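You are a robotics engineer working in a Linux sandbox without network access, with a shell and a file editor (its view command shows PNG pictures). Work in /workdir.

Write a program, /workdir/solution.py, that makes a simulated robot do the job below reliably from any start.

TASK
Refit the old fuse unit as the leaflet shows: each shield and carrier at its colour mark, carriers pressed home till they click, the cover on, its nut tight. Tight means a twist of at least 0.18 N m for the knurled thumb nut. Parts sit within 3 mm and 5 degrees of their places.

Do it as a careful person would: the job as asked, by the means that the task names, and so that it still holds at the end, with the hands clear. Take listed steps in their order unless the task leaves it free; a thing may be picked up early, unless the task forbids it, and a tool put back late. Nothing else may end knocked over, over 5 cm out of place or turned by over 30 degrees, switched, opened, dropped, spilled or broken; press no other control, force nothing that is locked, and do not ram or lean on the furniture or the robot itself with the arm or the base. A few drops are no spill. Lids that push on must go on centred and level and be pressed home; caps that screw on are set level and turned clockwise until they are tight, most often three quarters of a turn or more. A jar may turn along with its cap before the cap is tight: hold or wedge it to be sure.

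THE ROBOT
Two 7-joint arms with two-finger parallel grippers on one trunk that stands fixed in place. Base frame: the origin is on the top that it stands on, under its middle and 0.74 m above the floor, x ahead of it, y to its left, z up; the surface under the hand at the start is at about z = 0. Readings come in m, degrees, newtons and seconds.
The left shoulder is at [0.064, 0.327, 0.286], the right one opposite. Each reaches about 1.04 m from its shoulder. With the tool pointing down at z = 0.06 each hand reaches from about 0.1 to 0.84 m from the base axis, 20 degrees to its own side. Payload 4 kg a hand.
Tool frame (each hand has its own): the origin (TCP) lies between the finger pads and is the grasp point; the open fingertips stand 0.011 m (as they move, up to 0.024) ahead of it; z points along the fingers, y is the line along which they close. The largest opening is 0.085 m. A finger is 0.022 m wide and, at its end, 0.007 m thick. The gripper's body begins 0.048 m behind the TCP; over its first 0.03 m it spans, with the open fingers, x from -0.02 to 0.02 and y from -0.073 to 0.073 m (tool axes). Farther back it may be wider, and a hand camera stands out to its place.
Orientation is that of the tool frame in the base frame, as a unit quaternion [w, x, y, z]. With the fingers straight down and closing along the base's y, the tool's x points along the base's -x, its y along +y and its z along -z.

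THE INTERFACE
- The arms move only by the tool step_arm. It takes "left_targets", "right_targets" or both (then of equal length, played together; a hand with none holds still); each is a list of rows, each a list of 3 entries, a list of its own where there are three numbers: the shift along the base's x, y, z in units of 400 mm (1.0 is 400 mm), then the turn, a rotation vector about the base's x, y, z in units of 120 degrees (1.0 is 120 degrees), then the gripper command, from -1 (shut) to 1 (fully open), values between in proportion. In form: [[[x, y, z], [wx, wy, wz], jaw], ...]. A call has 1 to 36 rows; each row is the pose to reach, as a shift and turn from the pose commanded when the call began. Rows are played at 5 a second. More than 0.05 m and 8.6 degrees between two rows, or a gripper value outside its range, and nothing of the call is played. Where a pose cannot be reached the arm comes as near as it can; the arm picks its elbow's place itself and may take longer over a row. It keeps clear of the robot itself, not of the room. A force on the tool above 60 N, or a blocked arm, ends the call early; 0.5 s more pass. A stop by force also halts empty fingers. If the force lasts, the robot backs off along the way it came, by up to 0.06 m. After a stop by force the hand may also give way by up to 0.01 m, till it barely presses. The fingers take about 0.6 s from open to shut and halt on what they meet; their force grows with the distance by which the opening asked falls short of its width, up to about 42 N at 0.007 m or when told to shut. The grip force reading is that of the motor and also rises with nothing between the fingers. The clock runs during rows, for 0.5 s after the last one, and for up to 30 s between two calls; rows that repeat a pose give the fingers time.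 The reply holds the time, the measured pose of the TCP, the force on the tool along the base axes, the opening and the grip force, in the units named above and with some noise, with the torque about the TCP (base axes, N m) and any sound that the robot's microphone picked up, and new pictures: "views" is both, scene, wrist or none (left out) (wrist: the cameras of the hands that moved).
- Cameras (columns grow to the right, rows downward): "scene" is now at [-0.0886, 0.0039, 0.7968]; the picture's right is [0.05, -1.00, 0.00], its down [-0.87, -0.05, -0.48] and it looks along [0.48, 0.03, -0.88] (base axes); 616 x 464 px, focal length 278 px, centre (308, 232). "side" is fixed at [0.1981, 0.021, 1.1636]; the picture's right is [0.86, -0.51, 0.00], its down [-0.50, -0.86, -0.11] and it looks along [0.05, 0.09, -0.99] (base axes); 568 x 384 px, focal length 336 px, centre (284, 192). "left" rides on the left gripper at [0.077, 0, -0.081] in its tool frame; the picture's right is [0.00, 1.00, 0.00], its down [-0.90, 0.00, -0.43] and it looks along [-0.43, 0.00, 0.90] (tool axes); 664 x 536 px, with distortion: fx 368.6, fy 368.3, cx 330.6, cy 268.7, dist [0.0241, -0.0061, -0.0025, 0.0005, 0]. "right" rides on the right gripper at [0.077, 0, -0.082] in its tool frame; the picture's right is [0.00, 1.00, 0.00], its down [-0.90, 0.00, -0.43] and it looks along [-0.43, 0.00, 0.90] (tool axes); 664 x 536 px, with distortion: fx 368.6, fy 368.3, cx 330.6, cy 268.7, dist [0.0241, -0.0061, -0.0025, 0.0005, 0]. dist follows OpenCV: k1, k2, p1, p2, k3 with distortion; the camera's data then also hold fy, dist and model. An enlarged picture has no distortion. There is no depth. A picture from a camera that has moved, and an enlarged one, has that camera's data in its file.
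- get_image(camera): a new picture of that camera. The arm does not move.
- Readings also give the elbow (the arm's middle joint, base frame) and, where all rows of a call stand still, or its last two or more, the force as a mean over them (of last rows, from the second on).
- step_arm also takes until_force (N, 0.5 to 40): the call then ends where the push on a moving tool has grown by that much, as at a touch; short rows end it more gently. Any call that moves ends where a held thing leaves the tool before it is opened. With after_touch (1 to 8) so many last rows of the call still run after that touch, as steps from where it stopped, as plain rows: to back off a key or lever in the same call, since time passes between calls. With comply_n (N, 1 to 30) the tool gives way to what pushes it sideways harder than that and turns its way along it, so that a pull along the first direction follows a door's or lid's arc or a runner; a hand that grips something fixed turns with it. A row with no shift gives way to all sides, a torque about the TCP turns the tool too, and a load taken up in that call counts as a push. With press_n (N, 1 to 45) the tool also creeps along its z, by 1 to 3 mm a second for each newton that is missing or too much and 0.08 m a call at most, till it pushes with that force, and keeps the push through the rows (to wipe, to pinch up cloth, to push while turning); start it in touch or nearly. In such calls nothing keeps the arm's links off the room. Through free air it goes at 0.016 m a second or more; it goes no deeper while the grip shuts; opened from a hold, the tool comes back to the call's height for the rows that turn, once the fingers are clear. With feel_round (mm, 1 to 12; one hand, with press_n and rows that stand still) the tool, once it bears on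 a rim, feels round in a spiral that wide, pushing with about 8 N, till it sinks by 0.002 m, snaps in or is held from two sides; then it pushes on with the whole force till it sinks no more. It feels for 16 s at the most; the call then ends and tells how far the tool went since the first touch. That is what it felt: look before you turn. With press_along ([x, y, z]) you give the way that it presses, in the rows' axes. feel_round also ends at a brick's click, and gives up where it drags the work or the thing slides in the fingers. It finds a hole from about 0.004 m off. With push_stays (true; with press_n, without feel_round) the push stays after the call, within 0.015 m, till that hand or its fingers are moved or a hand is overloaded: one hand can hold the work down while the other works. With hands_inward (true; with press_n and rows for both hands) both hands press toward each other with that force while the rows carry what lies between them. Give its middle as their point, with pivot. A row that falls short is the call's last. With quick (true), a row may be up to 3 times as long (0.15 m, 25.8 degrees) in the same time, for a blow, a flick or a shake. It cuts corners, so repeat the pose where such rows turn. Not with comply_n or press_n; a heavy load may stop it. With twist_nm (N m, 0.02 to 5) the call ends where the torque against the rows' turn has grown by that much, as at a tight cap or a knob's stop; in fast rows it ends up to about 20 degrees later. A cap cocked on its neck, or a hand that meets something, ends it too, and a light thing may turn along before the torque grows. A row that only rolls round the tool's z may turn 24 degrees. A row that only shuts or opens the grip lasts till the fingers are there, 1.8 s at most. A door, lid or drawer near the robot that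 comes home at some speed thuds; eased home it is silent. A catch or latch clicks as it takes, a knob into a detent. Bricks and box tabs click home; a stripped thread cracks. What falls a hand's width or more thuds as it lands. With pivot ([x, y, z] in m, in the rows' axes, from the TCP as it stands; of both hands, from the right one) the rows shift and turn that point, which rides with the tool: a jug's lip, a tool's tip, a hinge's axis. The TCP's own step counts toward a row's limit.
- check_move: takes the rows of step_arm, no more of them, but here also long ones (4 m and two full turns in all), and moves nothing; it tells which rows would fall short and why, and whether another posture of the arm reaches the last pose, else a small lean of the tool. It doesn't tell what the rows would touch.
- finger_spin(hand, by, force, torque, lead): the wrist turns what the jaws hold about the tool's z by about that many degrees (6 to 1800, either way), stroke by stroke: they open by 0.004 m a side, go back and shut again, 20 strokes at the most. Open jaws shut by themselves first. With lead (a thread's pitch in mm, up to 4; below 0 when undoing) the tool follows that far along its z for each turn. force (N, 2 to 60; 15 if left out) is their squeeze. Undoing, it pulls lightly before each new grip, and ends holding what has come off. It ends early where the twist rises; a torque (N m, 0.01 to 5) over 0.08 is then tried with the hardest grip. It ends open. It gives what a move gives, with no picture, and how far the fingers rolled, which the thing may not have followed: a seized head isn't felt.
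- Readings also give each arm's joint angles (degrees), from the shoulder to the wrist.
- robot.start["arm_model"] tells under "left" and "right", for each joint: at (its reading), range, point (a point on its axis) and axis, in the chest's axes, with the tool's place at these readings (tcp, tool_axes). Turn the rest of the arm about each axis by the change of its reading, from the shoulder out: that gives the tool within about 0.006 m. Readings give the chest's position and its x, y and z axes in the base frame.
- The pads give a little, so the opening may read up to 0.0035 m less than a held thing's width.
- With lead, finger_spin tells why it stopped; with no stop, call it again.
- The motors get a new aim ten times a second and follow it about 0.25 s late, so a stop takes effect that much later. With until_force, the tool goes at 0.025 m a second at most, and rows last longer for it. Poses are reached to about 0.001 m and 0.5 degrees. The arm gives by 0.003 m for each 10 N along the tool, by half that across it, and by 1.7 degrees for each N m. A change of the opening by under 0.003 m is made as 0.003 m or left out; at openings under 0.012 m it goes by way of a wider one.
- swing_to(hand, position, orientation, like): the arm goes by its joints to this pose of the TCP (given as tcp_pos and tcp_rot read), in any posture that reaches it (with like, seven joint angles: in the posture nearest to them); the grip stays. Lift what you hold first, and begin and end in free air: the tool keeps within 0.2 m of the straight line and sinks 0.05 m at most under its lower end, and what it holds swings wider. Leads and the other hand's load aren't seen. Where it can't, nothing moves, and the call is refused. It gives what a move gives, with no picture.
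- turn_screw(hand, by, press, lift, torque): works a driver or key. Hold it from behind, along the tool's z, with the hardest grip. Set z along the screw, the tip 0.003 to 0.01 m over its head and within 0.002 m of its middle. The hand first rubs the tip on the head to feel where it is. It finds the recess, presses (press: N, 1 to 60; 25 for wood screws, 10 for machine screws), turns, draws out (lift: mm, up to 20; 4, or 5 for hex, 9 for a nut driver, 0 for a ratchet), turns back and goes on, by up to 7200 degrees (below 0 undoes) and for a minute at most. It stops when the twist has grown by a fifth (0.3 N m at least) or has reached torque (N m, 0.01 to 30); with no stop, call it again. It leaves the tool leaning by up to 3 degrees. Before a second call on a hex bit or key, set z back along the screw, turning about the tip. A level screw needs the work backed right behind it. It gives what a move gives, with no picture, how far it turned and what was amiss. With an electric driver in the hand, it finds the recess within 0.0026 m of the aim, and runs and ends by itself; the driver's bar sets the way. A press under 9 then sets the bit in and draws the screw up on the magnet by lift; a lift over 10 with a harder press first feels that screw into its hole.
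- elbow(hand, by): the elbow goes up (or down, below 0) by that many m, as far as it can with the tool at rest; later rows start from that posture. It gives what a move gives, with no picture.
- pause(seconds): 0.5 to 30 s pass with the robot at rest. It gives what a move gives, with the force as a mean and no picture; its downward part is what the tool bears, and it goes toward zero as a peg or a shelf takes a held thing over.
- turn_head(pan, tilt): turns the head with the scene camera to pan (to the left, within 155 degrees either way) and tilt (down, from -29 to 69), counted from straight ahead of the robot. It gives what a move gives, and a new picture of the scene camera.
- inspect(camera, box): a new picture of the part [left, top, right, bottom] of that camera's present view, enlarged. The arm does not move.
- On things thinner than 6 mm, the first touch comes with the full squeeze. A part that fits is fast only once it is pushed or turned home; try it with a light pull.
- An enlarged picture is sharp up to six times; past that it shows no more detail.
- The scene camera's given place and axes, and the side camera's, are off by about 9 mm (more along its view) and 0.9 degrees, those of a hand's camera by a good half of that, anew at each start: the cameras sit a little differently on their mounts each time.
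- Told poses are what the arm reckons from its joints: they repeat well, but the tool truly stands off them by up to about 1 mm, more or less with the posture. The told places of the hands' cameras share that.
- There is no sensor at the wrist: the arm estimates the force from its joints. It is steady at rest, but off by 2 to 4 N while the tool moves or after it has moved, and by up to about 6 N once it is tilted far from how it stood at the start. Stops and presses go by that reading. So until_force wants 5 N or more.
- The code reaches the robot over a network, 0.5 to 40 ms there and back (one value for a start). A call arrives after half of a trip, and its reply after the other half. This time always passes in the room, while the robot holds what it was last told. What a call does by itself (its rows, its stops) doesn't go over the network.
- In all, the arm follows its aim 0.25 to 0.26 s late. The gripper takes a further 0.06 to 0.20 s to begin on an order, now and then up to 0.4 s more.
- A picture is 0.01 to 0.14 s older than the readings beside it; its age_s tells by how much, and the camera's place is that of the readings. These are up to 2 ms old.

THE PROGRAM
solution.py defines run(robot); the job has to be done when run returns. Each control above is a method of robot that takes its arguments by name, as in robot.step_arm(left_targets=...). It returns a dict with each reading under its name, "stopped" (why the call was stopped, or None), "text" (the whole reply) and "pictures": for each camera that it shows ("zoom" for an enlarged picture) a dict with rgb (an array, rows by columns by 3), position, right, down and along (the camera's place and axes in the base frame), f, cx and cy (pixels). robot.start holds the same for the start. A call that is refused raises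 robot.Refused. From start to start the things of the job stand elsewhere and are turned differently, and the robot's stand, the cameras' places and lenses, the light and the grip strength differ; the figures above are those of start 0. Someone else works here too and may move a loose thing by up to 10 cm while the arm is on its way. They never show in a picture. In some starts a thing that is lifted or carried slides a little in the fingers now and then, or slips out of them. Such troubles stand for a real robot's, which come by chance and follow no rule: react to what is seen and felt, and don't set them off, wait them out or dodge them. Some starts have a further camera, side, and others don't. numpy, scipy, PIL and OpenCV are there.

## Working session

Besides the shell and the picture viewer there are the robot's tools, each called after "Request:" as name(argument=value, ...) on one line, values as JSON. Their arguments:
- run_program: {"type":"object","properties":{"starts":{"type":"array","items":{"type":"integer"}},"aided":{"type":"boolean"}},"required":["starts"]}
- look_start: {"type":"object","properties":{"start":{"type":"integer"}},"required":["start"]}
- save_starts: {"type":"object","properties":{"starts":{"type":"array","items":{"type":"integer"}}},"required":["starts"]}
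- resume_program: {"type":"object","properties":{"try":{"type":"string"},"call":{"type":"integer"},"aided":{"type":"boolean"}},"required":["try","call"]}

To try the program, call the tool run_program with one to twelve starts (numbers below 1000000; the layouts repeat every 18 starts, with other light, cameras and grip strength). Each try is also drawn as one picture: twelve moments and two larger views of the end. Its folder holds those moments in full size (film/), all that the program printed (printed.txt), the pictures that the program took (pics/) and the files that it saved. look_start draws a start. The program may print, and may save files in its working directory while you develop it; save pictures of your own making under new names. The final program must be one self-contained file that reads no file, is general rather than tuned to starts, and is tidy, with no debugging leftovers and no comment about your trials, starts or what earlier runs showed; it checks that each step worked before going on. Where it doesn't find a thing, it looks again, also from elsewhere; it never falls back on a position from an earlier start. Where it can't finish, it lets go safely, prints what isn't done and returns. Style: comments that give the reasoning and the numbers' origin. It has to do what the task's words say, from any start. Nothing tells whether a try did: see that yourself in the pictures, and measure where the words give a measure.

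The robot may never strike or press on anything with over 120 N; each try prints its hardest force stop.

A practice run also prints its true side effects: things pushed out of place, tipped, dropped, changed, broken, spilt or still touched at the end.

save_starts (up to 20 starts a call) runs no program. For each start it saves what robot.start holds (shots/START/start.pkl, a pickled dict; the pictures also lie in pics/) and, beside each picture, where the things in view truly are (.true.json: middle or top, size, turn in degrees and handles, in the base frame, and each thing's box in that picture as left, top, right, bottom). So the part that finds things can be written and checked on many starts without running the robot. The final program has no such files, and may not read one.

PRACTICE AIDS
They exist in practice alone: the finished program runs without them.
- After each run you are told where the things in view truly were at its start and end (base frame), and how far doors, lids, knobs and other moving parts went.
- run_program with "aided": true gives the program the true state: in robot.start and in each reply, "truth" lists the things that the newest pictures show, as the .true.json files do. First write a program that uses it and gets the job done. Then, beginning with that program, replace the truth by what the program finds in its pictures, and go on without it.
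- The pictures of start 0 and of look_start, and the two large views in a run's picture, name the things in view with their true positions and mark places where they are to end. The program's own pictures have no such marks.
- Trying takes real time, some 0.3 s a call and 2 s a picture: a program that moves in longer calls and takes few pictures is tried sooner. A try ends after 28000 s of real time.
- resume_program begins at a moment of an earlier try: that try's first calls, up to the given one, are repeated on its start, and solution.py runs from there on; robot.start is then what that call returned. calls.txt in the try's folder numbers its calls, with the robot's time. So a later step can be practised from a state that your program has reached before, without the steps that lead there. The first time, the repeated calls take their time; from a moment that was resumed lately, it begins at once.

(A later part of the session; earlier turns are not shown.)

```bash
cd /workdir && cat src/d_sight.py src/e_find.py
```

```text
# ---------------------------------------------------------------------------- pictures

UNKNOWN, TEAL, SHADE, PALE, CREAM, WOOD, BROWN, RED, YELLOW, GREEN, BLUE = range(11)
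HUES = {RED: "red", YELLOW: "yellow", GREEN: "green", BLUE: "blue"}


def camera_pose(picture):
    """The told pose of a camera: x to the picture's right, y down it, z along the view."""
    return frame_of(picture["position"], picture["right"], picture["along"])


def fill(canvas, outline, value):
    if len(outline):
        cv2.fillConvexPoly(canvas, np.rint(outline * 8).astype(np.int32), value, shift=3)


@dataclass(eq=False)
class Camera:
    """A pinhole camera."""
    pose: np.ndarray
    lens: np.ndarray
    size: tuple

    @property
    def eye(self):
        return self.pose[:3, 3]

    def project(self, local):
        """Pixels of points given in the camera's frame."""
        return (local / np.maximum(local[..., 2:], 1 * MM)) @ self.lens[:2].T

    def pixels(self, points):
        return self.project((points - self.eye) @ self.pose[:3, :3])

    def inside(self, pixels, border=0):
        return ((pixels >= border) & (pixels <= np.subtract(self.size, 1 + border))).all(-1)

    def ground(self, pixel, height):
        """Where a pixel's ray passes a height."""
        ray = self.pose[:3, :3] @ np.linalg.solve(self.lens, [*pixel, 1])
        return self.eye + ray * (height - self.eye[2]) / min(ray[2], -0.01)

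    def grain(self, point):
        """The size of a pixel at a point."""
        return max((point - self.eye) @ self.pose[:3, 2], 0.02) / self.lens[0, 0]

    def sample(self, layer, points):
        """A layer of the picture's size, read where these points show; zero out of view."""
        pixels = self.pixels(points)
        nearest = np.clip(np.rint(pixels), 0, np.subtract(self.size, 1)).astype(int)
        return layer[nearest[..., 1], nearest[..., 0]] * self.inside(pixels)

    def hull(self, corners):
        """The outline of a convex body in the picture, cut off 15 mm before the lens."""
        local = (corners - self.eye) @ self.pose[:3, :3]
        ahead = local[:, 2] > 15 * MM
        if not ahead.any():
            return np.zeros((0, 2), np.float32)
        if not ahead.all():
            front = local[ahead, None]
            spans = local[~ahead] - front
            local = np.vstack([local[ahead], *(front + spans * (15 * MM - front[..., 2:]) / spans[..., 2:])])
        return cv2.convexHull(self.project(local).astype(np.float32))[:, 0]

    def steep(self, angle):
        """The pixels whose rays are within this angle of straight down."""
        columns, rows = np.meshgrid(*map(np.arange, self.size))
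        rays = normed(np.dstack([columns, rows, np.ones_like(rows)]) @ inverse(self.lens).T)
        return rays @ self.pose[2, :3] < -math.cos(angle)

    def silhouette(self, solids):
        """The pixels that the solids cover; the camera's own housing is left out."""
        mask = np.zeros(self.size[::-1], np.uint8)
        for solid in solids:
            if solid.distance(self.eye) > 0:
                fill(mask, self.hull(solid.corners), 1)
        return mask > 0

    def top_view(self, layer, middle, half_width, grain):
        """A camera at the same eye that looks straight down on a square, and the layer as it sees it.

        In its picture a thing keeps its shape when it is shifted on the table, so one drawing
        of the thing can be slid over the picture.
        """
        size = 2 * round(half_width / grain)
        focal = (self.eye[2] - middle[2]) / grain
        camera = Camera(frame_of(self.eye, (1, 0, 0), -UP), np.diag([focal, focal, 1.0]), (size, size))
        camera.lens[:2, 2] = size / 2 - camera.pixels(middle)
        warp = self.lens @ self.pose[:3, :3].T @ camera.pose[:3, :3] @ inverse(camera.lens)
        return camera, cv2.warpPerspective(layer, warp, camera.size,
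                                           flags=cv2.INTER_NEAREST | cv2.WARP_INVERSE_MAP)


class View(Camera):
    """A picture without lens distortion, and the camera that took it."""

    def __init__(self, picture, correction=None):
        lens = np.array([[picture["f"], 0, picture["cx"]],
                         [0, picture.get("fy", picture["f"]), picture["cy"]], [0, 0, 1]], float)
        self.image = np.asarray(picture["rgb"], np.float32)
        self.told = camera_pose(picture)
        super().__init__(self.told if correction is None else self.told @ correction,
                         lens, self.image.shape[1::-1])
        if picture.get("dist") is not None:
            maps = cv2.initUndistortRectifyMap(lens, np.array(picture["dist"], float), None,
                                               lens, self.size, cv2.CV_32FC1)
            self.image = cv2.remap(self.image, *maps, cv2.INTER_CUBIC, borderMode=cv2.BORDER_REPLICATE)

    @cached_property
    def tints(self):
        """Log ratios red/green and blue/green, and log brightness, each less the table's own.

        The table is the one large teal surface. Measuring against it takes out the camera's
        colour cast and exposure; what is colourless then reads about 0.24 in the first ratio.
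        """
        smooth = np.maximum(cv2.GaussianBlur(self.image, (0, 0), 0.7), 0)
        red, green, blue = np.log(smooth + 4).transpose(2, 0, 1)
        tints = np.dstack([red - green, blue - green, green])
        teal = tints[(np.abs(tints[..., 0] + 0.3) < 0.18) & (np.abs(tints[..., 1]) < 0.16) & (green > 4.2)]
        return tints - (np.median(teal, 0) if len(teal) > 2000 else np.float32([-0.24, 0, 5.2]))

    @cached_property
    def classes(self):
        """Each pixel's colour class. The limits lie midway between the things' measured tints."""
        red, blue, light = self.tints.transpose(2, 0, 1)
        strength = np.hypot(red - 0.24, blue)
        hue = np.degrees(np.arctan2(-blue, red - 0.24))
        warm = (strength > 0.36) & (hue > -25) & (hue < 120)
        rules = [(UNKNOWN, light + np.maximum(np.maximum(red - 0.24, blue), 0) < -1.5),
                 (BLUE, (blue > 0.25) & (red < 0)), (GREEN, (blue < -0.2) & (red < 0.05)),
                 (RED, warm & (hue < 22)), (BROWN, warm & (light < -0.9)),
                 (YELLOW, warm & (hue > 72) & (strength > 0.5)), (WOOD, warm),
                 (CREAM, (red > 0.12) & (blue < -0.1)), (PALE, red > 0.12),
                 # Lit by the table alone, the sides of a grey part look just like the table in shadow.
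                 (SHADE, (np.abs(blue) < 0.25) & (light < -0.4)), (TEAL, np.abs(blue) < 0.25)]
        return np.select([rule for _, rule in rules], [name for name, _ in rules], UNKNOWN).astype(np.uint8)

    @cached_property
    def table(self):
        return np.isin(self.classes, (TEAL, SHADE))


def slide(camera, evidence, patches):
    """Slide a drawing over the evidence in a top view: the best score, and its shift in pixels.

    The drawing is made of solids, each painted over the last with its weights for the layers
    of the evidence.
    """
    outlines = [camera.hull(solid.corners) for solid, _ in patches]
    corner = np.floor(np.vstack(outlines).min(0))
    width, height = np.ceil(np.vstack(outlines).max(0) - corner).astype(int) + 1
    if max(width, height) > min(camera.size):
        return -np.inf, np.zeros(2)
    drawing = np.zeros((height, width, evidence.shape[2]), np.float32)
    for outline, (_, weights) in zip(outlines, patches):
        fill(drawing, outline - corner, weights)
    _, score, _, spot = cv2.minMaxLoc(cv2.matchTemplate(evidence, drawing, cv2.TM_CCORR))
    return score, spot - corner


def best_pose(camera, evidence, patches, poses):
    """Slide a drawing in each of these poses: the best score, and the pose that it was slid to."""
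    slides = [(*slide(camera, evidence, [(solid.at(pose), weights) for solid, weights in patches]), pose)
              for pose in poses]
    score, shift, pose = max(slides, key=lambda found: found[0])
    place = pose[:3, 3]
    return score, frame(camera.ground(camera.pixels(place) + shift, place[2]) - place) @ pose


def layers(classes, *tables):
    """Layers of evidence: for each table, the worth that it gives to each pixel's class."""
    return np.dstack([np.float32([table.get(name, 0) for name in range(BLUE + 1)])[classes]
                      for table in tables])


def find_edges(view, edges, pose, reach, screens):
    """Look for a model's edges within `reach` pixels across where they should show.

    Gives the model points, the directions of the search, how far along those directions the
    edges lie in the picture, and how plain each is, from 0 to 1.
    """
    rays = normed(carried(inverse(pose), view.eye) - edges["point"])
    facing = np.einsum("nfi,ni->nf", edges["faces"], rays)
    # A crease beside a face seen nearly edge-on would be mistaken for the outline next to it.
    seen = (facing.max(1) > 0) & ((facing.min(1) <= 0) | (edges["crease"] & (facing.min(1) > 0.3)))
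    # A rounded edge shows where the ray grazes it.
    grazing = normed(np.cross(rays, edges["along"]))
    grazing *= np.sign((grazing * edges["faces"].sum(1)).sum(1))[:, None]
    own = edges["point"] + edges["rounding"][:, None] * grazing
    points = carried(pose, own)
    seen &= view.inside(view.pixels(points), reach + 3)
    for solid in screens:
        seen &= ~solid.hides(view.eye, points)
    edges, own, points = edges[seen], own[seen], points[seen]
    if not len(edges):
        return own, np.zeros((0, 2)), np.zeros(0), np.zeros(0)
    pixels = view.pixels(points)
    along, dark = (view.pixels(points + edges[key] @ pose[:3, :3].T * MM) - pixels for key in ("along", "dark"))
    along = normed(along)
    across = along[:, ::-1] * [1, -1]
    steps = np.arange(-2 * reach - 3, 2 * reach + 4) / 2
    lines = pixels[:, None] + across[:, None] * steps[:, None]
    profile = sum(cv2.remap(view.image, (lines + side * along[:, None]).astype(np.float32), None,
                            cv2.INTER_LINEAR) for side in (-1.2, 0, 1.2)) / 3
    change = profile[:, 4:] - profile[:, :-4]
    brighter = change.mean(2)
    # A change of colour counts for more than one of brightness, which a shadow also gives.
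    strength = np.linalg.norm(2 * (change - brighter[..., None]) + brighter[..., None], axis=2)
    strength *= brighter * (dark * across).sum(1)[:, None] <= 0
    before, middle, after, steps = strength[:, :-2], strength[:, 1:-1], strength[:, 2:], steps[3:-3]
    peaks = middle * (middle >= before) * (middle > after)
    pick = np.arange(len(edges)), np.argmax(np.sqrt(peaks) * np.exp(-(steps / reach) ** 2), 1)
    fine = (before - after)[pick] / np.minimum((before + after - 2 * middle)[pick], -1e-3) / 4
    found = (pixels * across).sum(1) + steps[pick[1]] + np.clip(fine, -0.5, 0.5)
    # Grain alone gives peaks of up to about 8 grey levels.
    return own, across, found, np.clip((peaks[pick] - 8) / 25, 0, 1)


def fit_edges(view, edges, pose, spread, screens, axes=np.eye(4)):
    """The pose, near this one, in which a model's edges lie best on those in a view.

    `spread` tells how far it may be off, along and about the given axes; screens(pose) gives
    the solids that may hide edges. Also gives the share of the edges that fit in the end.
    """
    local = inverse(axes) @ pose
    values = np.zeros(6)
    wide = int(np.clip(1.5 * spread[:3].max() / view.grain(pose[:3, 3]), 4, 10))
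    for reach in (wide, wide, 3, 3):
        points, across, found, plain = find_edges(view, edges, pose, reach, screens(pose))

        def misses(trial):
            return (view.pixels(carried(axes @ nudged(local, trial), points)) * across).sum(1) - found

        miss = misses(values)
        slopes = np.column_stack([(misses(values + step) - miss) / 0.01 for step in np.diag(spread * 0.01)])
        change = np.zeros(6)
        for tolerance in (reach / 2, reach / 3, reach / 4):
            # Points on one edge err together, so each counts as if good to 1 pixel only.
            weights = plain / (1 + ((miss + slopes @ change) / tolerance) ** 2)
            change = -np.linalg.solve(slopes.T * weights @ slopes + np.eye(6),
                                      slopes.T * weights @ miss + values / spread)
        values = values + change * spread
        pose = axes @ nudged(local, values)
    hits = np.minimum(2 * plain, 1) * (np.abs(misses(values)) < 1.2)
    return pose, hits.sum() / max(len(hits), 20)


def nudged(pose, values):
    """A pose shifted along, and turned about, the axes of the frame that it is given in."""
    return frame(pose[:3, 3] + values[:3], values[3:6]) @ frame(-pose[:3, 3]) @ pose


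def spread_of(shift, turn):
    return np.append(np.multiply(shift, MM), np.multiply(turn, DEG))


# ---------------------------------------------------------------------------- finding things

def sight_unit(view, near=None):
    """The unit's rough pose: a cream face with a dark switch at one end, and the table round it."""
    middle = np.array([0.3, 0, FACE_HEIGHT]) if near is None else near[:3, 3]
    camera, classes = view.top_view(view.classes, middle, *((0.7, 5 * MM) if near is None else (0.33, 2 * MM)))
    coloured = dict.fromkeys(HUES, 1)
    evidence = layers(classes, {CREAM: 1, PALE: 0.2, TEAL: -1, SHADE: -1}, {BROWN: 1, RED: 1, CREAM: -1, TEAL: -1}, coloured)
    face = Solid(frame((*CASE.pose[:2, 3], 0)), CASE.half * [1, 1, 0])
    patches = [(face.grown(np.array([0.04, 0.04, 0])), (-0.3, 0, 0)), (face, (1, 0, 0)), (SWITCH, (0, 2, 0))]
    patches += [(mark, (0, 0, 3)) for mark in MARKS]
    poses = ([yawed(yaw * DEG, middle) for yaw in range(0, 360, 3)] if near is None
             else [near @ yawed(yaw * DEG) for yaw in np.arange(-4, 4.5, 1)])
    score, pose = best_pose(camera, evidence, patches, poses)
    return pose if score * camera.grain(middle) ** 2 > 0.012 else None    # a third of the face's area


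def sight_leaflet(view, classes):
    """The leaflet's pose, by its foot: a white band with the table before it and at both ends."""
    middle = np.array([0.5, 0, 0])
    camera, classes = view.top_view(classes, middle, 0.75, 4 * MM)
    evidence = layers(classes, {TEAL: -1, SHADE: -1, PALE: 1, CREAM: 0.5})
    width = LEAFLET_HALF_WIDTH
    patches = [(box((-30, 20), (-width - 30, width + 30), (0, 0)), -0.4), (box((0, 30), (-width, width), (0, 0)), 1)]
    score, pose = best_pose(camera, evidence, patches, [yawed(yaw * DEG, middle) for yaw in range(-40, 41, 2)])
    return pose if score * camera.grain(middle) ** 2 > 0.008 else None    # 0.019 with all of it in view


def locate_unit(view, near):
    """The unit's exact pose in the view of a camera that may be off by a centimetre and a degree."""
    pose = sight_unit(view, near)
    if pose is None:
        raise Setback("the unit is not in view")
    for spread in (spread_of((3, 3, 8), (0.3, 0.3, 1)), spread_of((3, 3, 8), (0.9, 0.9, 1))):
        pose, share = fit_edges(view, UNIT_EDGES, pose, spread, lambda at: placed([STUD, SWITCH, LEVER], at, MM))
    if share < 0.4:
        raise Setback("the unit cannot be made out")
    return pose


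def calibrate(sightings, unit):
    """A hand camera's correction and the unit's true pose, from where several views show the unit.

    The camera is off by about 5 mm and half a degree. The unit lies level at a known height.
    Each view adds errors of its own, mostly from the arm's posture.
    """
    spread = np.append(spread_of((5, 5, 5), (0.6, 0.6, 0.6)), spread_of((30, 30, 0.3), (0.03, 0.03, 3)))
    noise = spread_of((0.4, 0.4, 0.4), (0.2, 0.1, 0.1))

    def unknowns(shares):
        values = shares * spread
        return frame(values[:3], values[3:6]), nudged(unit, values[6:])

    def misses(shares):
        correction, pose = unknowns(shares)
        steps = [inverse(pose) @ view.told @ correction @ inverse(view.pose) @ seen for view, seen in sightings]
        return np.concatenate([shares] + [np.append(step[:3, 3], rotation_vector(step)) / noise for step in steps])

    return unknowns(least_squares(misses, np.zeros(12)).x)


def fit_thing(view, kind, pose, spread, screens=(), axes=np.eye(4)):
    """Refine a thing's pose by its edges."""
    return fit_edges(view, kind.edges, pose, spread, lambda at: [*placed(kind.cores, at), *screens], axes)


def fit_load(view, kind, tool, held, opening):
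    """How a held part sits in the tool frame, or None if that can't be seen.

    The pads centre it and square it, but it may slide and turn between them. What lies behind
    it has edges too, so the fit is begun from several places and the best one is kept.
    """
    screens = placed(finger_solids(opening), tool, 0.5 * MM)
    near = [(across, 0, 0) for across in (-2, 0, 2)]
    far = itertools.product(range(-12, 13, 3), (-3, 0, 3, 7, 11), (-24, -12, 0, 12, 24))
    for starts, spread in ((near, spread_of((1.5, 0.5, 0.6), (0.2, 2, 0.2))),
                           (far, spread_of((2, 0.5, 3), (0.2, 6, 0.2)))):
        fits = [fit_thing(view, kind, tool @ nudged(held, spread_of((x, 0, z), (0, turn, 0))), spread, screens, tool)
                for x, z, turn in starts]
        pose, share = max(fits, key=lambda fit: fit[1])
        if share > 0.6:
            return inverse(tool) @ pose
    return None


def coverage(view, evidence, solids):
    """The mean evidence within the solids' outline where there is any, and the share where there is."""
    within = evidence[view.silhouette([solid.grown(-view.grain(solid.pose[:3, 3])) for solid in solids])]
    whole = cv2.contourArea(view.hull(solids[0].corners))
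    known = np.count_nonzero(within)
    return within.sum() / max(known, 1), min(known / max(0.8 * whole, 1), 1)


@dataclass
class Blob:
    """A patch of one colour in a picture."""
    area: int
    middle: np.ndarray
    extent: int
    cut_off: float       # the share of its outline that borders on what can't be seen


def blobs(classes, hue):
    """The patches of a colour, largest first, without the thin fringes that edges have."""
    mask = cv2.morphologyEx((classes == hue).astype(np.uint8), cv2.MORPH_OPEN, np.ones((4, 4), np.uint8))
    unseen = np.pad(classes == UNKNOWN, 5, constant_values=True)
    _, labels, stats, middles = cv2.connectedComponentsWithStats(mask)
    for index in 1 + np.argsort(-stats[1:, cv2.CC_STAT_AREA]):
        hull = cv2.convexHull(cv2.findNonZero((labels == index).astype(np.uint8)))
        ring = np.zeros(unseen.shape, np.uint8)
        cv2.polylines(ring, [hull + 5], True, 1, 8)
        cv2.fillConvexPoly(ring, hull + 5, 0)
        yield Blob(stats[index, cv2.CC_STAT_AREA], middles[index], max(stats[index, 2:4]), unseen[ring > 0].mean())


def sight_large(view, classes, kind, known):
    """The cover or the holder, if enough of it shows. Its last known pose is tried first."""
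    own, likely = (BROWN, {PALE: 0.6, CREAM: 0.6, WOOD: 0.2}) if kind is COVER else (WOOD, {BROWN: 0.2})
    table = {TEAL: -1, SHADE: -1, own: 1, **likely}
    evidence = layers(classes, table)[..., 0]
    height = kind.half[2]
    starts = [] if known is None else [known.pose]
    for blob in itertools.islice(blobs(classes, own), 2):
        place = view.ground(blob.middle, height)
        if blob.area * view.grain(place) ** 2 > 0.004:
            camera, seen = view.top_view(classes, place, 0.27, 2.5 * MM)
            patches = [(kind.solids[0].grown(8 * MM), -0.5), (kind.solids[0], 1)]
            pose = best_pose(camera, layers(seen, table), patches,
                             [yawed(yaw * DEG, place) for yaw in range(0, 180, 5)])[1]
            starts.append(best_pose(camera, layers(seen, table), patches,
                                    [pose @ yawed(yaw * DEG) for yaw in range(-3, 4)])[1])
    for start in starts:
        pose, share = fit_thing(view, kind, start, spread_of((5, 5, 0.5), (0.1, 0.1, 3)))
        filled, shown = coverage(view, evidence, placed(kind.solids, pose))
        if filled > 0.6 and share > 0.35 and shown > (0.15 if known and start is known.pose else 0.5):
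            return Thing(kind, "", pose, share * shown, view.grain(pose[:3, 3]))
    return None


def slotted(view, pose):
    """Whether a flat shield in this pose shows its two slots.

    By its outline a shield is easily taken for an upright carrier, whose top bears print instead.
    """
    x, y = np.meshgrid(np.arange(-9.0, 10), np.arange(-23.0, 24))
    face = np.dstack([x, y, np.full_like(x, 6 * np.sign(pose[2, 2]))]) * MM
    darkness = -view.sample(view.image.max(2), carried(pose, face)).astype(np.float32)
    slots = np.float32((np.abs(x) < 5.5) & (np.abs(np.abs(y) - 15) < 2))[2:-2, 2:-2]
    return cv2.matchTemplate(darkness, slots, cv2.TM_CCOEFF_NORMED).max() > 0.68


def explain_blob(view, classes, hue, blob, stands):
    """The part, and its way of lying, that best accounts for a patch of colour."""
    own = (PALE, CREAM) if hue == PALE else (hue,)
    body = {TEAL: -1, SHADE: 0.2 if hue == PALE else -1, WOOD: -1, CREAM: -1, **dict.fromkeys(own, 1)}
    blade = {TEAL: -0.5, YELLOW: 1, WOOD: 0.5, BROWN: 0.5}
    centre = view.ground(blob.middle, 20 * MM)
    camera, seen = view.top_view(classes, centre, blob.extent * view.grain(centre) / 2 + 45 * MM, 1.5 * MM)
    evidence = layers(seen, body, blade)
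    guesses = []
    for kind in (SHIELD, CARRIER, NUT) if hue == YELLOW else (SHIELD, CARRIER):
        # A ring round the body counts against more of the same colour. The drawing gains half
        # a pixel all round, so the body is drawn that much smaller.
        patches = [(kind.solids[0].grown(3 * MM), (-0.5, 0)), *((solid, (0, 1)) for solid in kind.solids[1:]),
                   (kind.solids[0].grown(-0.6 * MM), (1, 0))]
        for rest in kind.rests:
            lopsided = kind is CARRIER and (rest is ON_SIDE or rest is ON_END)
            yaws = [0] if kind is NUT and rest is FLAT else range(0, 360 if lopsided else 180, 12)
            for place, odds in stands(view, kind, rest, blob.middle):
                score, pose = best_pose(camera, evidence, patches, [yawed(yaw * DEG, place) @ rest for yaw in yaws])
                guesses.append((score * odds, kind, rest, pose))
    guesses = sorted((guess for guess in guesses if guess[0] > 0), key=lambda guess: -guess[0])[:4]
    found = []
    evidence = layers(classes, body)[..., 0]
    for score, kind, rest, pose in guesses:
        pose, share = fit_thing(view, kind, pose, spread_of((3, 3, 0.3), (0.3, 0.3, 8)))
        filled, shown = coverage(view, evidence, [kind.solids[0].at(pose)])
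        flat_shield = kind is SHIELD and rest is FLAT
        if filled > 0.5 and shown > 0.5 and (not flat_shield or slotted(view, pose)):
            whole = min(shown / 0.9, 1) * min(1.15 - 1.5 * blob.cut_off, 1)
            match = share * filled * whole * score / guesses[0][0]
            found.append((match + 0.3 * flat_shield, Thing(kind, HUES.get(hue, ""), pose, match, view.grain(centre))))
    return max(found, key=lambda entry: entry[0])[1] if found else None


def whiteness(view, thing):
    """About 2 for a white part and -2 for a grey one, by its upper face.

    Against the table round it, white measures 0.2 to 0.5 in log brightness and grey -0.2 to 0.
    White is also the warmer: 0.27 in log red/blue, to grey's 0.19.
    """
    solid = thing.solids()[0]
    corners = solid.grown(-2 * MM).corners
    top = np.zeros(view.size[::-1], np.uint8)
    fill(top, view.hull(corners[np.argsort(corners[:, 2])[4:]]), 1)
    face, table = view.tints[top > 0], view.tints[view.silhouette([solid.grown(45 * MM)]) & view.table]
    if not len(face):
        return 0.0
    red, blue, light = np.median(face[face[:, 2] >= np.median(face[:, 2])], 0)
    light -= np.percentile(table[:, 2], 70) if len(table) else 0
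    return float((light - 0.1) / 0.2 + (red - blue - 0.23) / 0.04)


def sight_parts(view, classes, stands):
    """The shields, carriers and nut in a view. What is found is wiped out of `classes`."""
    things = []
    # Yellow comes last, when the brass blades of the other carriers have been wiped out.
    for hue in (RED, GREEN, BLUE, PALE, YELLOW):
        # Two parts of one class may run together in one patch, hence the second pass.
        for _ in range(2):
            count = len(things)
            for blob in blobs(classes, hue):
                grain = view.grain(view.ground(blob.middle, 20 * MM))
                if blob.area * grain ** 2 < 300 * MM * MM or blob.extent * grain > 0.17 or blob.cut_off > 0.45:
                    continue
                thing = explain_blob(view, classes, hue, blob, stands)
                if thing is not None and thing.match > 0.35:
                    if hue == PALE:
                        thing.add_shades((whiteness(view, thing),))
                    thing.colour = "" if thing.kind is NUT else thing.colour
                    classes[view.silhouette(thing.solids(2.5 * MM))] = UNKNOWN
                    things.append(thing)
            if len(things) == count:
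                break
    return things
```

```bash
cd /workdir && cat src/f_bench.py src/g_plan.py
```

```text
# ---------------------------------------------------------------------------- the workplace

CELL = 10 * MM
# Tints of the six colour marks, as View.tints gives them.
MARK_TINTS = {"white": (0.26, 0, 0.45), "grey": (0.24, 0.08, -0.1), "red": (1.4, -0.1, -1.1),
              "green": (-0.5, -0.5, -0.15), "blue": (-0.8, 0.65, -0.5), "yellow": (0.42, -1.2, 0.25)}


class Bench:
    """All that has been seen of the table, and of the things on it."""

    def __init__(self, arms):
        self.arms = arms
        self.unit = self.leaflet = None
        self.things = []
        # A grid over the table: which cells belong to it, and which were seen to be bare.
        x, y = np.meshgrid(np.arange(-0.1, 0.76, CELL), np.arange(-1.1, 1.1, CELL), indexing="ij")
        self.cells = np.dstack([x, y, np.zeros_like(x)])
        self.table = np.ones(x.shape, bool)
        self.bare = np.zeros(x.shape, bool)

    def known(self, kind, colour=""):
        """The best sighting of a thing, or None."""
        return max((thing for thing in self.things if (thing.kind, thing.colour) == (kind, colour)),
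                   key=lambda thing: (thing.seated, thing.match), default=None)

    def forget(self, thing):
        self.things = [other for other in self.things if other is not thing]

    def fixtures(self):
        """The mast, the arms' feet, the unit and the leaflet, each with a margin for its place."""
        solids = placed(MAST + [solid for arm in self.arms for solid in arm.chain.foot], frame(), 6 * MM)
        if self.leaflet is None:
            # Before the first look: nothing is taller than the stud, but for the leaflet at the back.
            return solids + [box((0, 720), (-900, 900), (0, 110)), box((390, 720), (-900, 900), (0, 270))]
        return solids + placed(UNIT_SOLIDS, self.unit) + placed(LEAFLET_SOLIDS, self.leaflet, 15 * MM)

    def surroundings(self, but=None):
        """All that stands still, but for one thing."""
        return [TABLE, WALL] + self.fixtures() + [solid for thing in self.things if thing is not but
                                                  for solid in thing.solids(0 if thing.seated else 1 * MM)]

    def obstacles(self, arm, others, but=None):
        """What an arm must keep clear of, with the other arm in the posture `others`."""
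        other, = (each for each in self.arms if each is not arm)
        return self.surroundings(but) + placed(other.chain.solids(others, FULL_OPENING), frame(), 25 * MM)

    def footprint(self, solids):
        """The cells under the solids."""
        mask = np.zeros(self.bare.shape, np.uint8)
        origin = self.cells[0, 0]
        axes = np.array([self.cells[0, 1] - origin, self.cells[1, 0] - origin]) / CELL ** 2
        for solid in solids:
            fill(mask, cv2.convexHull(np.float32((solid.corners - origin) @ axes.T))[:, 0], 1)
        return mask > 0

    def standing(self):
        """The cells on which something is known to stand."""
        low = [solid for solid in self.fixtures() if solid.corners[:, 2].min() < 0.05]
        return self.footprint(low + [solid for thing in self.things for solid in thing.solids()])

    def within_reach(self):
        """The cells that an arm reaches with its tool pointing down, and from which it reaches the unit."""
        spans = [np.linalg.norm(self.cells[..., :2] - place[:2], axis=2)
                 for place in (self.unit[:3, 3], *(arm.chain.shoulder for arm in self.arms))]
        return (spans[0] < 0.75) & (np.minimum(spans[1], spans[2]) < 0.75)

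    def unseen(self):
        """The patches of the table, large enough for a part, that no picture has shown."""
        behind_leaflet = self.footprint([box((0, 500), (-LEAFLET_HALF_WIDTH, LEAFLET_HALF_WIDTH), (0, 0)).at(self.leaflet)])
        unseen = self.table & self.within_reach() & ~(self.bare | self.standing() | behind_leaflet)
        return cv2.morphologyEx(unseen.astype(np.uint8), cv2.MORPH_OPEN, np.ones((2, 2), np.uint8)) > 0

    def free_spots(self, room):
        """Places with so much bare table all round, and the room that each really has."""
        free = CELL * cv2.distanceTransform((self.bare & ~self.standing()).astype(np.uint8), cv2.DIST_L2, 5)
        spots, free = self.cells[::4, ::4], free[::4, ::4]
        return spots[free > room], free[free > room]

    def outline_table(self, view):
        """Take the table's extent from a view of all of it: the hull of its larger teal patches."""
        teal = cv2.morphologyEx(view.sample(view.table, self.cells).astype(np.uint8),
                                cv2.MORPH_OPEN, np.ones((7, 7), np.uint8))
        if teal.any():
            fill(teal, cv2.convexHull(cv2.findNonZero(teal))[:, 0], 1)
            self.table = teal > 0

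    def follow_leaflet(self, view):
        """Find the leaflet in the head camera's whole picture; where it doesn't show, it stays as it was."""
        last, self.leaflet = self.leaflet, None
        pose = sight_leaflet(view, self.cleaned(view))
        self.leaflet = last if pose is None else pose

    def cleaned(self, view):
        """The view's colour classes without what could be mistaken for a loose thing."""
        classes = view.classes.copy()
        on_table = np.zeros(classes.shape, np.uint8)
        columns, rows = cv2.convexHull(cv2.findNonZero(self.table.astype(np.uint8)))[:, 0].T
        fill(on_table, view.hull(self.cells[rows, columns]), 1)
        robot = placed(MAST, frame(), 8 * MM) + [solid for arm in self.arms for solid in
                                                 arm.chain.foot + arm.chain.solids(arm.posture, arm.opening)]
        if self.leaflet is not None:
            corners = [solid.corners for solid in placed(LEAFLET_SOLIDS, self.leaflet, 8 * MM)]
            fill(on_table, view.hull(np.vstack(corners)), 0)
        classes[(view.silhouette(robot) | (on_table == 0)) & ~view.table] = UNKNOWN
        # At a flat angle, parts hide each other and their places are uncertain.
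        classes[~view.steep(56 * DEG)] = UNKNOWN
        classes[view.silhouette(placed([CASE, BOARD], self.unit, 6 * MM)) & np.isin(classes, (WOOD, BROWN))] = CREAM
        hidden = placed([SWITCH, LEVER, STUD, *MARKS], self.unit, 2 * MM)
        hidden += [solid for thing in self.things if thing.seated for solid in thing.solids(2 * MM)]
        hidden += [solid.grown(1.5 * MM) for arm in self.arms for solid in arm.hand_solids()]
        classes[view.silhouette(hidden)] = UNKNOWN
        return classes

    def stands(self, view, kind, rest, pixel):
        """Where a part's middle may be if it shows at this pixel, and the odds: one for each level that bears it."""
        height = kind.resting(rest, 0, 0, 0)[2, 3]
        upright = kind is CARRIER and rest is FLAT
        # Only after a fall would a part stand on a narrow face, or lie on top of something.
        odds = 1 if rest is FLAT or (kind is CARRIER and rest is ON_SIDE) else 0.8
        # Besides on a top: in a pocket, on a shield, or with the blades in a shield's or the holder's slots.
        in_unit = [-4] if kind is SHIELD and rest is FLAT else [-10, -4, 8] if upright else [8]
        supports = [(CASE.at(self.unit), [0, *in_unit])]
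        supports += [(thing.solids()[0], [-18, 0] if upright and thing.kind is HOLDER else [0])
                     for thing in self.things if thing.kind in (HOLDER, COVER)]
        on_table = view.ground(pixel, height)
        places = [(on_table, odds)] if all(solid.grown(UP).distance(on_table) > 0 for solid, _ in supports) else []
        for solid, offsets in supports:
            for offset in offsets:
                place = view.ground(pixel, solid.corners[:, 2].max() + offset * MM + height)
                if solid.grown(UP).distance(place) < 3 * MM:
                    places.append((place, odds * (1 if offset < 0 else 0.85)))
        return places

    def study(self, view, small=True):
        """Bring the list of things up to date with a view. Gives the things found in it."""
        classes = self.cleaned(view)
        self.bare |= view.sample(np.isin(classes, (TEAL, SHADE)), self.cells) & self.table
        evidence = classes.copy()
        large = [sight_large(view, classes, kind, self.known(kind)) for kind in (HOLDER, COVER)
                 if not (self.known(kind) and self.known(kind).seated)]
        found = self.merge(view, evidence, [thing for thing in large if thing], (HOLDER, COVER))
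        if not small:
            return found
        if self.known(COVER):
            # The cover's sheen is pale, and would pass for a grey part.
            classes[view.silhouette(self.known(COVER).solids(3 * MM)) & np.isin(classes, (PALE, CREAM))] = WOOD
        parts = sight_parts(view, classes, self.stands)
        return found + self.merge(view, evidence, parts, (SHIELD, CARRIER, NUT))

    def merge(self, view, classes, found, kinds):
        """Weigh new sightings against old ones of these kinds; drop what is seen to be gone."""
        fresh = list(found)
        for old in [thing for thing in self.things if thing.kind in kinds and not thing.seated]:
            own = hue_of(old)
            table = {**dict.fromkeys((TEAL, WOOD) if own == PALE else (TEAL, SHADE, WOOD, CREAM), -1), own: 1}
            filled, shown = coverage(view, layers(classes, table)[..., 0], old.solids()[:1])
            rivals = [new for new in fresh if hue_of(new) == own and (
                old.kind in (HOLDER, COVER) or np.linalg.norm(new.place - old.place) < 30 * MM)]
            if shown > 0.4 and filled < -0.5:
                self.forget(old)
            elif any(new.trust > 0.7 * old.trust for new in rivals):
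                self.forget(old)
                for new in rivals:
                    new.add_shades(old.shades)
            else:
                for new in rivals:
                    fresh.remove(new)
                    old.add_shades(new.shades)
        self.things += fresh
        return found

    def screens(self):
        """What may hide the unit's edges or a part's."""
        return (placed([STUD, SWITCH, LEVER], self.unit, 1 * MM)
                + [solid.grown(1.5 * MM) for arm in self.arms for solid in arm.hand_solids()])

    def measure_unit(self, view):
        """The unit's pose as this view has it, which takes in the small errors of the arm's posture.

        The parts that are in their seats count with it, in place of the edges that they cover.
        """
        seated = [(thing.kind, inverse(self.unit) @ thing.pose) for thing in self.things if thing.seated]
        edges = UNIT_EDGES
        for kind, pose in seated:
            body = kind.solids[0].at(pose)
            covered = signed_distance(edges["point"], body.pose, body.half, np.asarray(False)) < 3 * MM
            edges = np.concatenate([edges[~covered], moved_edges(kind.edges, pose)])
        cores = [core for kind, pose in seated for core in placed(kind.cores, pose)]
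        loose = self.screens() + [solid for thing in self.things if not thing.seated for solid in thing.solids(1 * MM)]
        pose, share = fit_edges(view, edges, self.unit, spread_of((1, 1, 0.7), (0.15, 0.15, 0.2)),
                                lambda at: placed(cores, at) + loose)
        if share < 0.4:
            raise Setback("the unit cannot be made out")
        return pose

    def read_marks(self, views):
        """The colours of the six ways: the one-to-one match with the marks' tints."""
        costs = np.zeros((len(MARKS), len(MARK_TINTS)))
        for view, (row, mark) in itertools.product(views, enumerate(MARKS)):
            inner = mark.at(self.unit).grown(np.array([-3, -2.5, 0]) * MM)
            if view.inside(view.pixels(inner.corners)).all():
                tint = np.median(view.tints[view.silhouette([inner])], 0)
                costs[row] += np.linalg.norm(np.array(list(MARK_TINTS.values())) - tint, axis=1)
        return [list(MARK_TINTS)[column] for column in linear_sum_assignment(costs)[1]]


def hue_of(thing):
    """The colour class of a thing's body."""
    by_kind = {HOLDER: WOOD, COVER: BROWN, NUT: YELLOW}
    return by_kind.get(thing.kind) or {name: hue for hue, name in HUES.items()}.get(thing.colour, PALE)


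# ---------------------------------------------------------------------------- planning

RISE = 80 * MM       # the hand comes down to a part or a seat, and leaves it, over this height
SPARES = (22 * MM, 14 * MM, 8 * MM)    # how much wider than a part the fingers open, the best first
HALF_TURN = yawed(math.pi)


@dataclass(eq=False)
class Grip:
    """A way to hold a part."""
    pose: np.ndarray     # of the part, in the tool frame
    width: float         # between the pads
    lean: float          # of the hand, as the part is taken
    by_ends: bool        # along its y, as it must be held to be fitted
    flaw: float          # 0 for a deep grip on its middle, about 1 for each way in which it is not


@dataclass(eq=False)
class Pick:
    """A way for an arm to get at a part."""
    arm: Arm
    grip: Grip
    opening: float       # of the fingers as they come down
    lift: np.ndarray     # from the grip's place to where the hand comes from and goes back to
    postures: np.ndarray  # that the arm may have there


@dataclass(eq=False)
class Move:
    """A part's way from where it lies to a seat or to a free spot."""
    pick: Pick
    start: np.ndarray    # the posture over the part
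    goal: np.ndarray     # the part's pose when it is let go
    end: np.ndarray      # the posture over the goal
    cost: float
    final: bool = False  # the goal is its seat


def turns_left(kind, pose):
    """How many quarter turns a part needs to stand upright."""
    up = pose[2, 2]
    return 0 if up > 0.7 or (kind.reversible and up < -0.7) else 2 if up < -0.7 else 1


def squared(pose):
    """The pose with the axis that is nearest to upright made truly so."""
    nearest = np.argmax(np.abs(pose[2, :3]))
    axis = pose[:3, nearest] * np.sign(pose[2, nearest])
    turn = Rotation.align_vectors(UP, axis)[0].as_rotvec()
    return nudged(pose, np.append(np.zeros(3), turn))


def grips_of(thing, solids, leans):
    """Ways to hold a part as it lies among solids: by two opposite upright faces, the hand leaning sideways."""
    kind = thing.kind
    vertical = np.argmax(np.abs(thing.pose[2, :3]))
    up = np.eye(3)[vertical] * np.sign(thing.pose[2, vertical])
    closings = [np.eye(3)[axis] for axis in range(3) if axis != vertical and kind.half[axis] < 38 * MM]
    if kind is NUT:
        # On its rim the nut is taken by its faces; lying flat, across any diameter.
        closings = [UP] if vertical != 2 else [np.append(way, 0) for way in circle(12)[:6]]
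        up = up if vertical == 2 else thing.pose[2, :3]
    floor = (kind.corners @ up).min()
    for closing, lean, camera_side in itertools.product(closings, leans, (1, -1)):
        side, angle = np.cross(up, closing) * (1 if lean >= 0 else -1), abs(lean) * DEG
        width = 2 * (kind.half[0] if kind is NUT and vertical == 2 else np.abs(closing) @ kind.half)
        approach = side * math.sin(angle) - up * math.cos(angle)
        across = side * math.cos(angle) + up * math.sin(angle)
        # The pad's lowest corner stays 3.5 mm over the ground. As the hand leans, that corner
        # moves in under the part's middle, so that the pad keeps covering the face.
        depth = min(-floor - 3.5 * MM, kind.grip_depth + 8 * MM * math.sin(2 * angle))
        # Where that is tight, as between a carrier's blades, a grip higher up or off the middle may do.
        variants = list(itertools.product((0,) if kind is NUT else (0, 5 * MM, -5 * MM, -9 * MM), (1, 0.35)))
        corners = [-share * depth * up + (offset - PAD_HALF_WIDTH * math.cos(2 * angle)) * side
                   for offset, share in variants]
        tools = np.array([frame_of(corner + PAD_HALF_WIDTH * across - tip_reach(width) * approach,
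                                   camera_side * across, approach) for corner in corners])
        fingers = balls_at(hand_balls(width + SPARES[-1]), thing.pose @ tools)
        clear = gaps(fingers, solids + thing.solids()).min(0) > CLEAR
        for tool, (offset, share) in itertools.compress(zip(tools, variants), clear):
            yield Grip(inverse(tool), width, angle, kind is NUT or closing[1] == 1, abs(offset) / (5 * MM) + 1 - share)


class Planner:
    """Chooses the arm, the grip and the postures for a part's next move."""

    def __init__(self, bench):
        self.bench = bench
        self.failed = []     # arms, and tool poses in which they came to grief
        # An idle arm waits out at its own side, where it hides least from the head camera.
        self.parked = {}
        for arm in bench.arms:
            outward = np.sign(arm.chain.shoulder[1])
            postures = arm.chain.postures(frame_of((0.07, outward * 0.7, 0.34), (0, outward, 0), -UP))
            self.parked[arm] = postures[np.argmin(np.abs(postures).sum(1))]

    def other(self, arm):
        return next(each for each in self.bench.arms if each is not arm)

    def obstacles(self, arm, but=None):
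        return self.bench.obstacles(arm, self.parked[self.other(arm)], but)

    def delay(self, arm, postures):
        """The effort to bring an arm to postures, with that of parking the other arm first."""
        other = self.other(arm)
        return effort(arm.posture, postures) + effort(other.posture, self.parked[other])

    def picks(self, thing, grip):
        """For each arm that can take a part in this grip, how; with the fingers as wide as there is room."""
        tool = thing.pose @ inverse(grip.pose)
        # Under an overhang, such as the mast's bracket, a part comes out slantwise from off the table.
        slant = -normed(tool[:3, 2] * [1, 1, 0]) * (grip.lean > 0 and thing.kind.lowest(thing.pose) < 2 * MM)
        lifts = [RISE * UP] + [RISE * (UP + 0.7 * slant)] * bool(slant.any())
        for arm in self.bench.arms:
            if any(each is arm and np.less(apart(pose, tool), (8 * MM, 6 * DEG)).all() for each, pose in self.failed):
                continue
            solids = self.obstacles(arm, but=thing)
            for lift, spare in itertools.product(lifts, SPARES):
                opening = min(grip.width + spare, FULL_OPENING)
                postures = arm.reach(tool, lift, hand_balls(opening), solids + thing.solids())
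                way_out = np.array([frame(share * lift) @ tool for share in (0.4, 0.7, 1)])
                if len(postures) and gaps(balls_at(hand_balls(grip.width, thing.kind, grip), way_out), solids).min() > CLEAR:
                    yield Pick(arm, grip, opening, lift, postures)
                    break

    def grips(self, thing, leans=range(-70, 71, 10)):
        return grips_of(thing, self.bench.surroundings(but=thing), leans)

    def move_to(self, thing, pick, goal, final=False):
        """The cheapest move that lowers a part so taken to a goal and lets it go there, or None."""
        arm, grip = pick.arm, pick.grip
        solids = self.obstacles(arm, but=thing)
        if final:
            # The fingertips go right down to the unit's face, so the unit itself doesn't count.
            solids = [solid for solid in solids if solid.corners[:, 2].max() > FACE_HEIGHT + 10 * MM]
        else:
            # There is a choice of spots, so take one with room to spare.
            solids = [solid if solid is TABLE else solid.grown(15 * MM) for solid in solids]
        opened = hand_balls(min(grip.width + SPARES[-1], FULL_OPENING))
        ends = arm.reach(goal @ inverse(grip.pose), RISE * UP, opened, solids)
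        if not len(ends):
            return None
        costs = self.delay(arm, pick.postures)[:, None] + effort(pick.postures[:, None], ends[None])
        start, end = np.unravel_index(np.argmin(costs), costs.shape)
        return Move(pick, pick.postures[start], goal, ends[end],
                    costs.min() - 60 * (pick.opening - grip.width), final)

    def passable(self, thing, move):
        arm, grip = move.pick.arm, move.pick.grip
        balls = hand_balls(grip.width, thing.kind, grip)
        return arm.route(move.start, move.end, balls, self.obstacles(arm, but=thing) + [CLUTTER]) is not None

    def direct(self, thing, seat):
        """The cheapest move straight to the seat, or None."""
        if turns_left(thing.kind, thing.pose):
            return None
        # A part fits either way round, and a reversible one either way up.
        seat = seat @ OVER if thing.pose[2, 2] < 0 else seat
        grips = sorted((grip for grip in self.grips(thing, (0,)) if grip.by_ends and grip.flaw <= 1),
                       key=lambda grip: grip.flaw)
        for _, alike in itertools.groupby(grips, lambda grip: grip.flaw):
            moves = [self.move_to(thing, pick, goal, True) for grip in alike
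                     for pick in self.picks(thing, grip) for goal in (seat, seat @ HALF_TURN)]
            for move in sorted(filter(None, moves), key=lambda move: move.cost):
                if self.passable(thing, move):
                    return move
        return None

    def stances(self, thing, grip):
        """How a part held so can be stood on the table: as it is, or a quarter turn about the closing line.

        Gives the hand's lean there, and the part's rotation.
        """
        tool = squared(thing.pose) @ inverse(grip.pose)
        for quarter in (0, -1, 1):
            turned = tool @ frame(turn=(0, quarter * math.pi / 2, 0))
            stance = thing.kind.resting(turned @ grip.pose, 0, 0, 0)
            lowest = (balls_at(hand_balls(grip.width), (stance @ inverse(grip.pose))[None])[0] @ [0, 0, 1, -1]).min()
            lean = math.acos(np.clip(-turned[2, 2], -1, 1))
            if lean < 71 * DEG and lowest > CLEAR:
                yield lean, stance

    def leads_on(self, thing, pose, seat):
        """Whether a part, in this pose, could go straight to its seat, or else be turned toward upright."""
        present, thing.pose = thing.pose, pose
        left = turns_left(thing.kind, pose)
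        try:
            if not left:
                return self.direct(thing, seat) is not None
            return any(turns_left(thing.kind, stance) < left and any(self.picks(thing, grip))
                       for grip in self.grips(thing, (-50, -40, 40, 50)) for _, stance in self.stances(thing, grip))
        finally:
            thing.pose = present

    def set_aside(self, thing, pick, stance, seat, fussy=True):
        """A move that stands a part, so turned, on a free spot; if fussy, one from which it can go on."""
        arm = pick.arm
        spots, room = self.bench.free_spots(np.linalg.norm(thing.kind.half[:2]) + 25 * MM)

        def awkward(points, each):
            """How far places lie outside the ring, 0.28 to 0.62 m from its foot, that suits an arm."""
            span = np.linalg.norm((points - each.chain.shoulder)[..., :2], axis=-1)
            return np.maximum(np.abs(span - 0.45) - 0.17, 0)

        taker = min((arm, self.other(arm)), key=lambda each: max(awkward(seat[:3, 3], each), 0.05))
        # Best is a spot on the way, with room round it, that suits both arms and is well before the mast.
        costs = (np.linalg.norm(spots - thing.place, axis=1) + np.linalg.norm(spots - seat[:3, 3], axis=1) / 2
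                 + 5 * np.maximum(0.11 - room, 0) + 4 * awkward(spots, arm) + 10 * awkward(spots, taker)
                 + 5 * np.maximum(0.16 - spots[:, 0], 0))
        blocked = 0
        for _ in range(min(8, len(spots))):
            spot = spots[np.argmin(costs)]
            # If this spot won't do, nor will its neighbours.
            costs[np.linalg.norm(spots - spot, axis=1) < 0.07] += 10
            moves = [self.move_to(thing, pick, thing.kind.resting(yawed(yaw * DEG) @ stance, *spot[:2], 0))
                     for yaw in range(0, 360, 30)]
            for move in sorted(filter(None, moves), key=lambda move: move.cost)[:4]:
                if not fussy or self.leads_on(thing, move.goal, seat):
                    if self.passable(thing, move):
                        return move
                    blocked += 1
                    if blocked > 1:    # then the trouble lies at the start
                        return None
        return None

    def staging(self, thing, seat):
        """A move to a free spot that leaves the part as nearly upright as can be."""
        options = []
        for grip in self.grips(thing):
            # The less the hand leans the better, and with its camera up, where it sees the part well.
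            camera_low = (thing.pose @ inverse(grip.pose))[2, 0] < -0.1
            drawbacks = grip.flaw + 0.5 * (not grip.by_ends) + 0.3 * camera_low
            options += [(turns_left(thing.kind, stance), max(grip.lean, lean) + drawbacks, grip, stance)
                        for lean, stance in self.stances(thing, grip)]
        failures = [0, 0, 0]
        for left, _, grip, stance in sorted(options, key=lambda option: option[:2]):
            if left <= turns_left(thing.kind, thing.pose) and failures[left] < 6:
                for pick in sorted(self.picks(thing, grip), key=lambda pick: self.delay(pick.arm, pick.postures).min()):
                    move = self.set_aside(thing, pick, stance, seat)
                    if move:
                        return move
                    failures[left] += 1
        return None

    def next_move(self, thing, seat):
        move = self.direct(thing, seat) or self.staging(thing, seat)
        if move is None:
            # Rather try again what has failed than give up.
            self.failed.clear()
            raise Setback(f"no way to take the {thing}")
        return move

    def viewpoint(self, arm, target, distance, yaw, lean=0.0):
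        """Postures in which the hand's camera sees a target from so far, above the fingers.

        Yaw is the camera's side of the hand. The target shows 14 degrees off the tool's axis,
        in the middle of the part of the picture that the fingers leave free.
        """
        tool = frame_of(target, (math.cos(yaw), math.sin(yaw), 0), -UP) @ frame(turn=(0, lean, 0))
        ahead = arm.mount[:3, 3] + distance * np.array([-math.sin(14 * DEG), 0, math.cos(14 * DEG)])
        solids = placed(self.obstacles(arm) + [CLUTTER], frame(), 10 * MM)
        return arm.reach(tool @ frame(-ahead), np.zeros(3), arm.balls(), solids)
```

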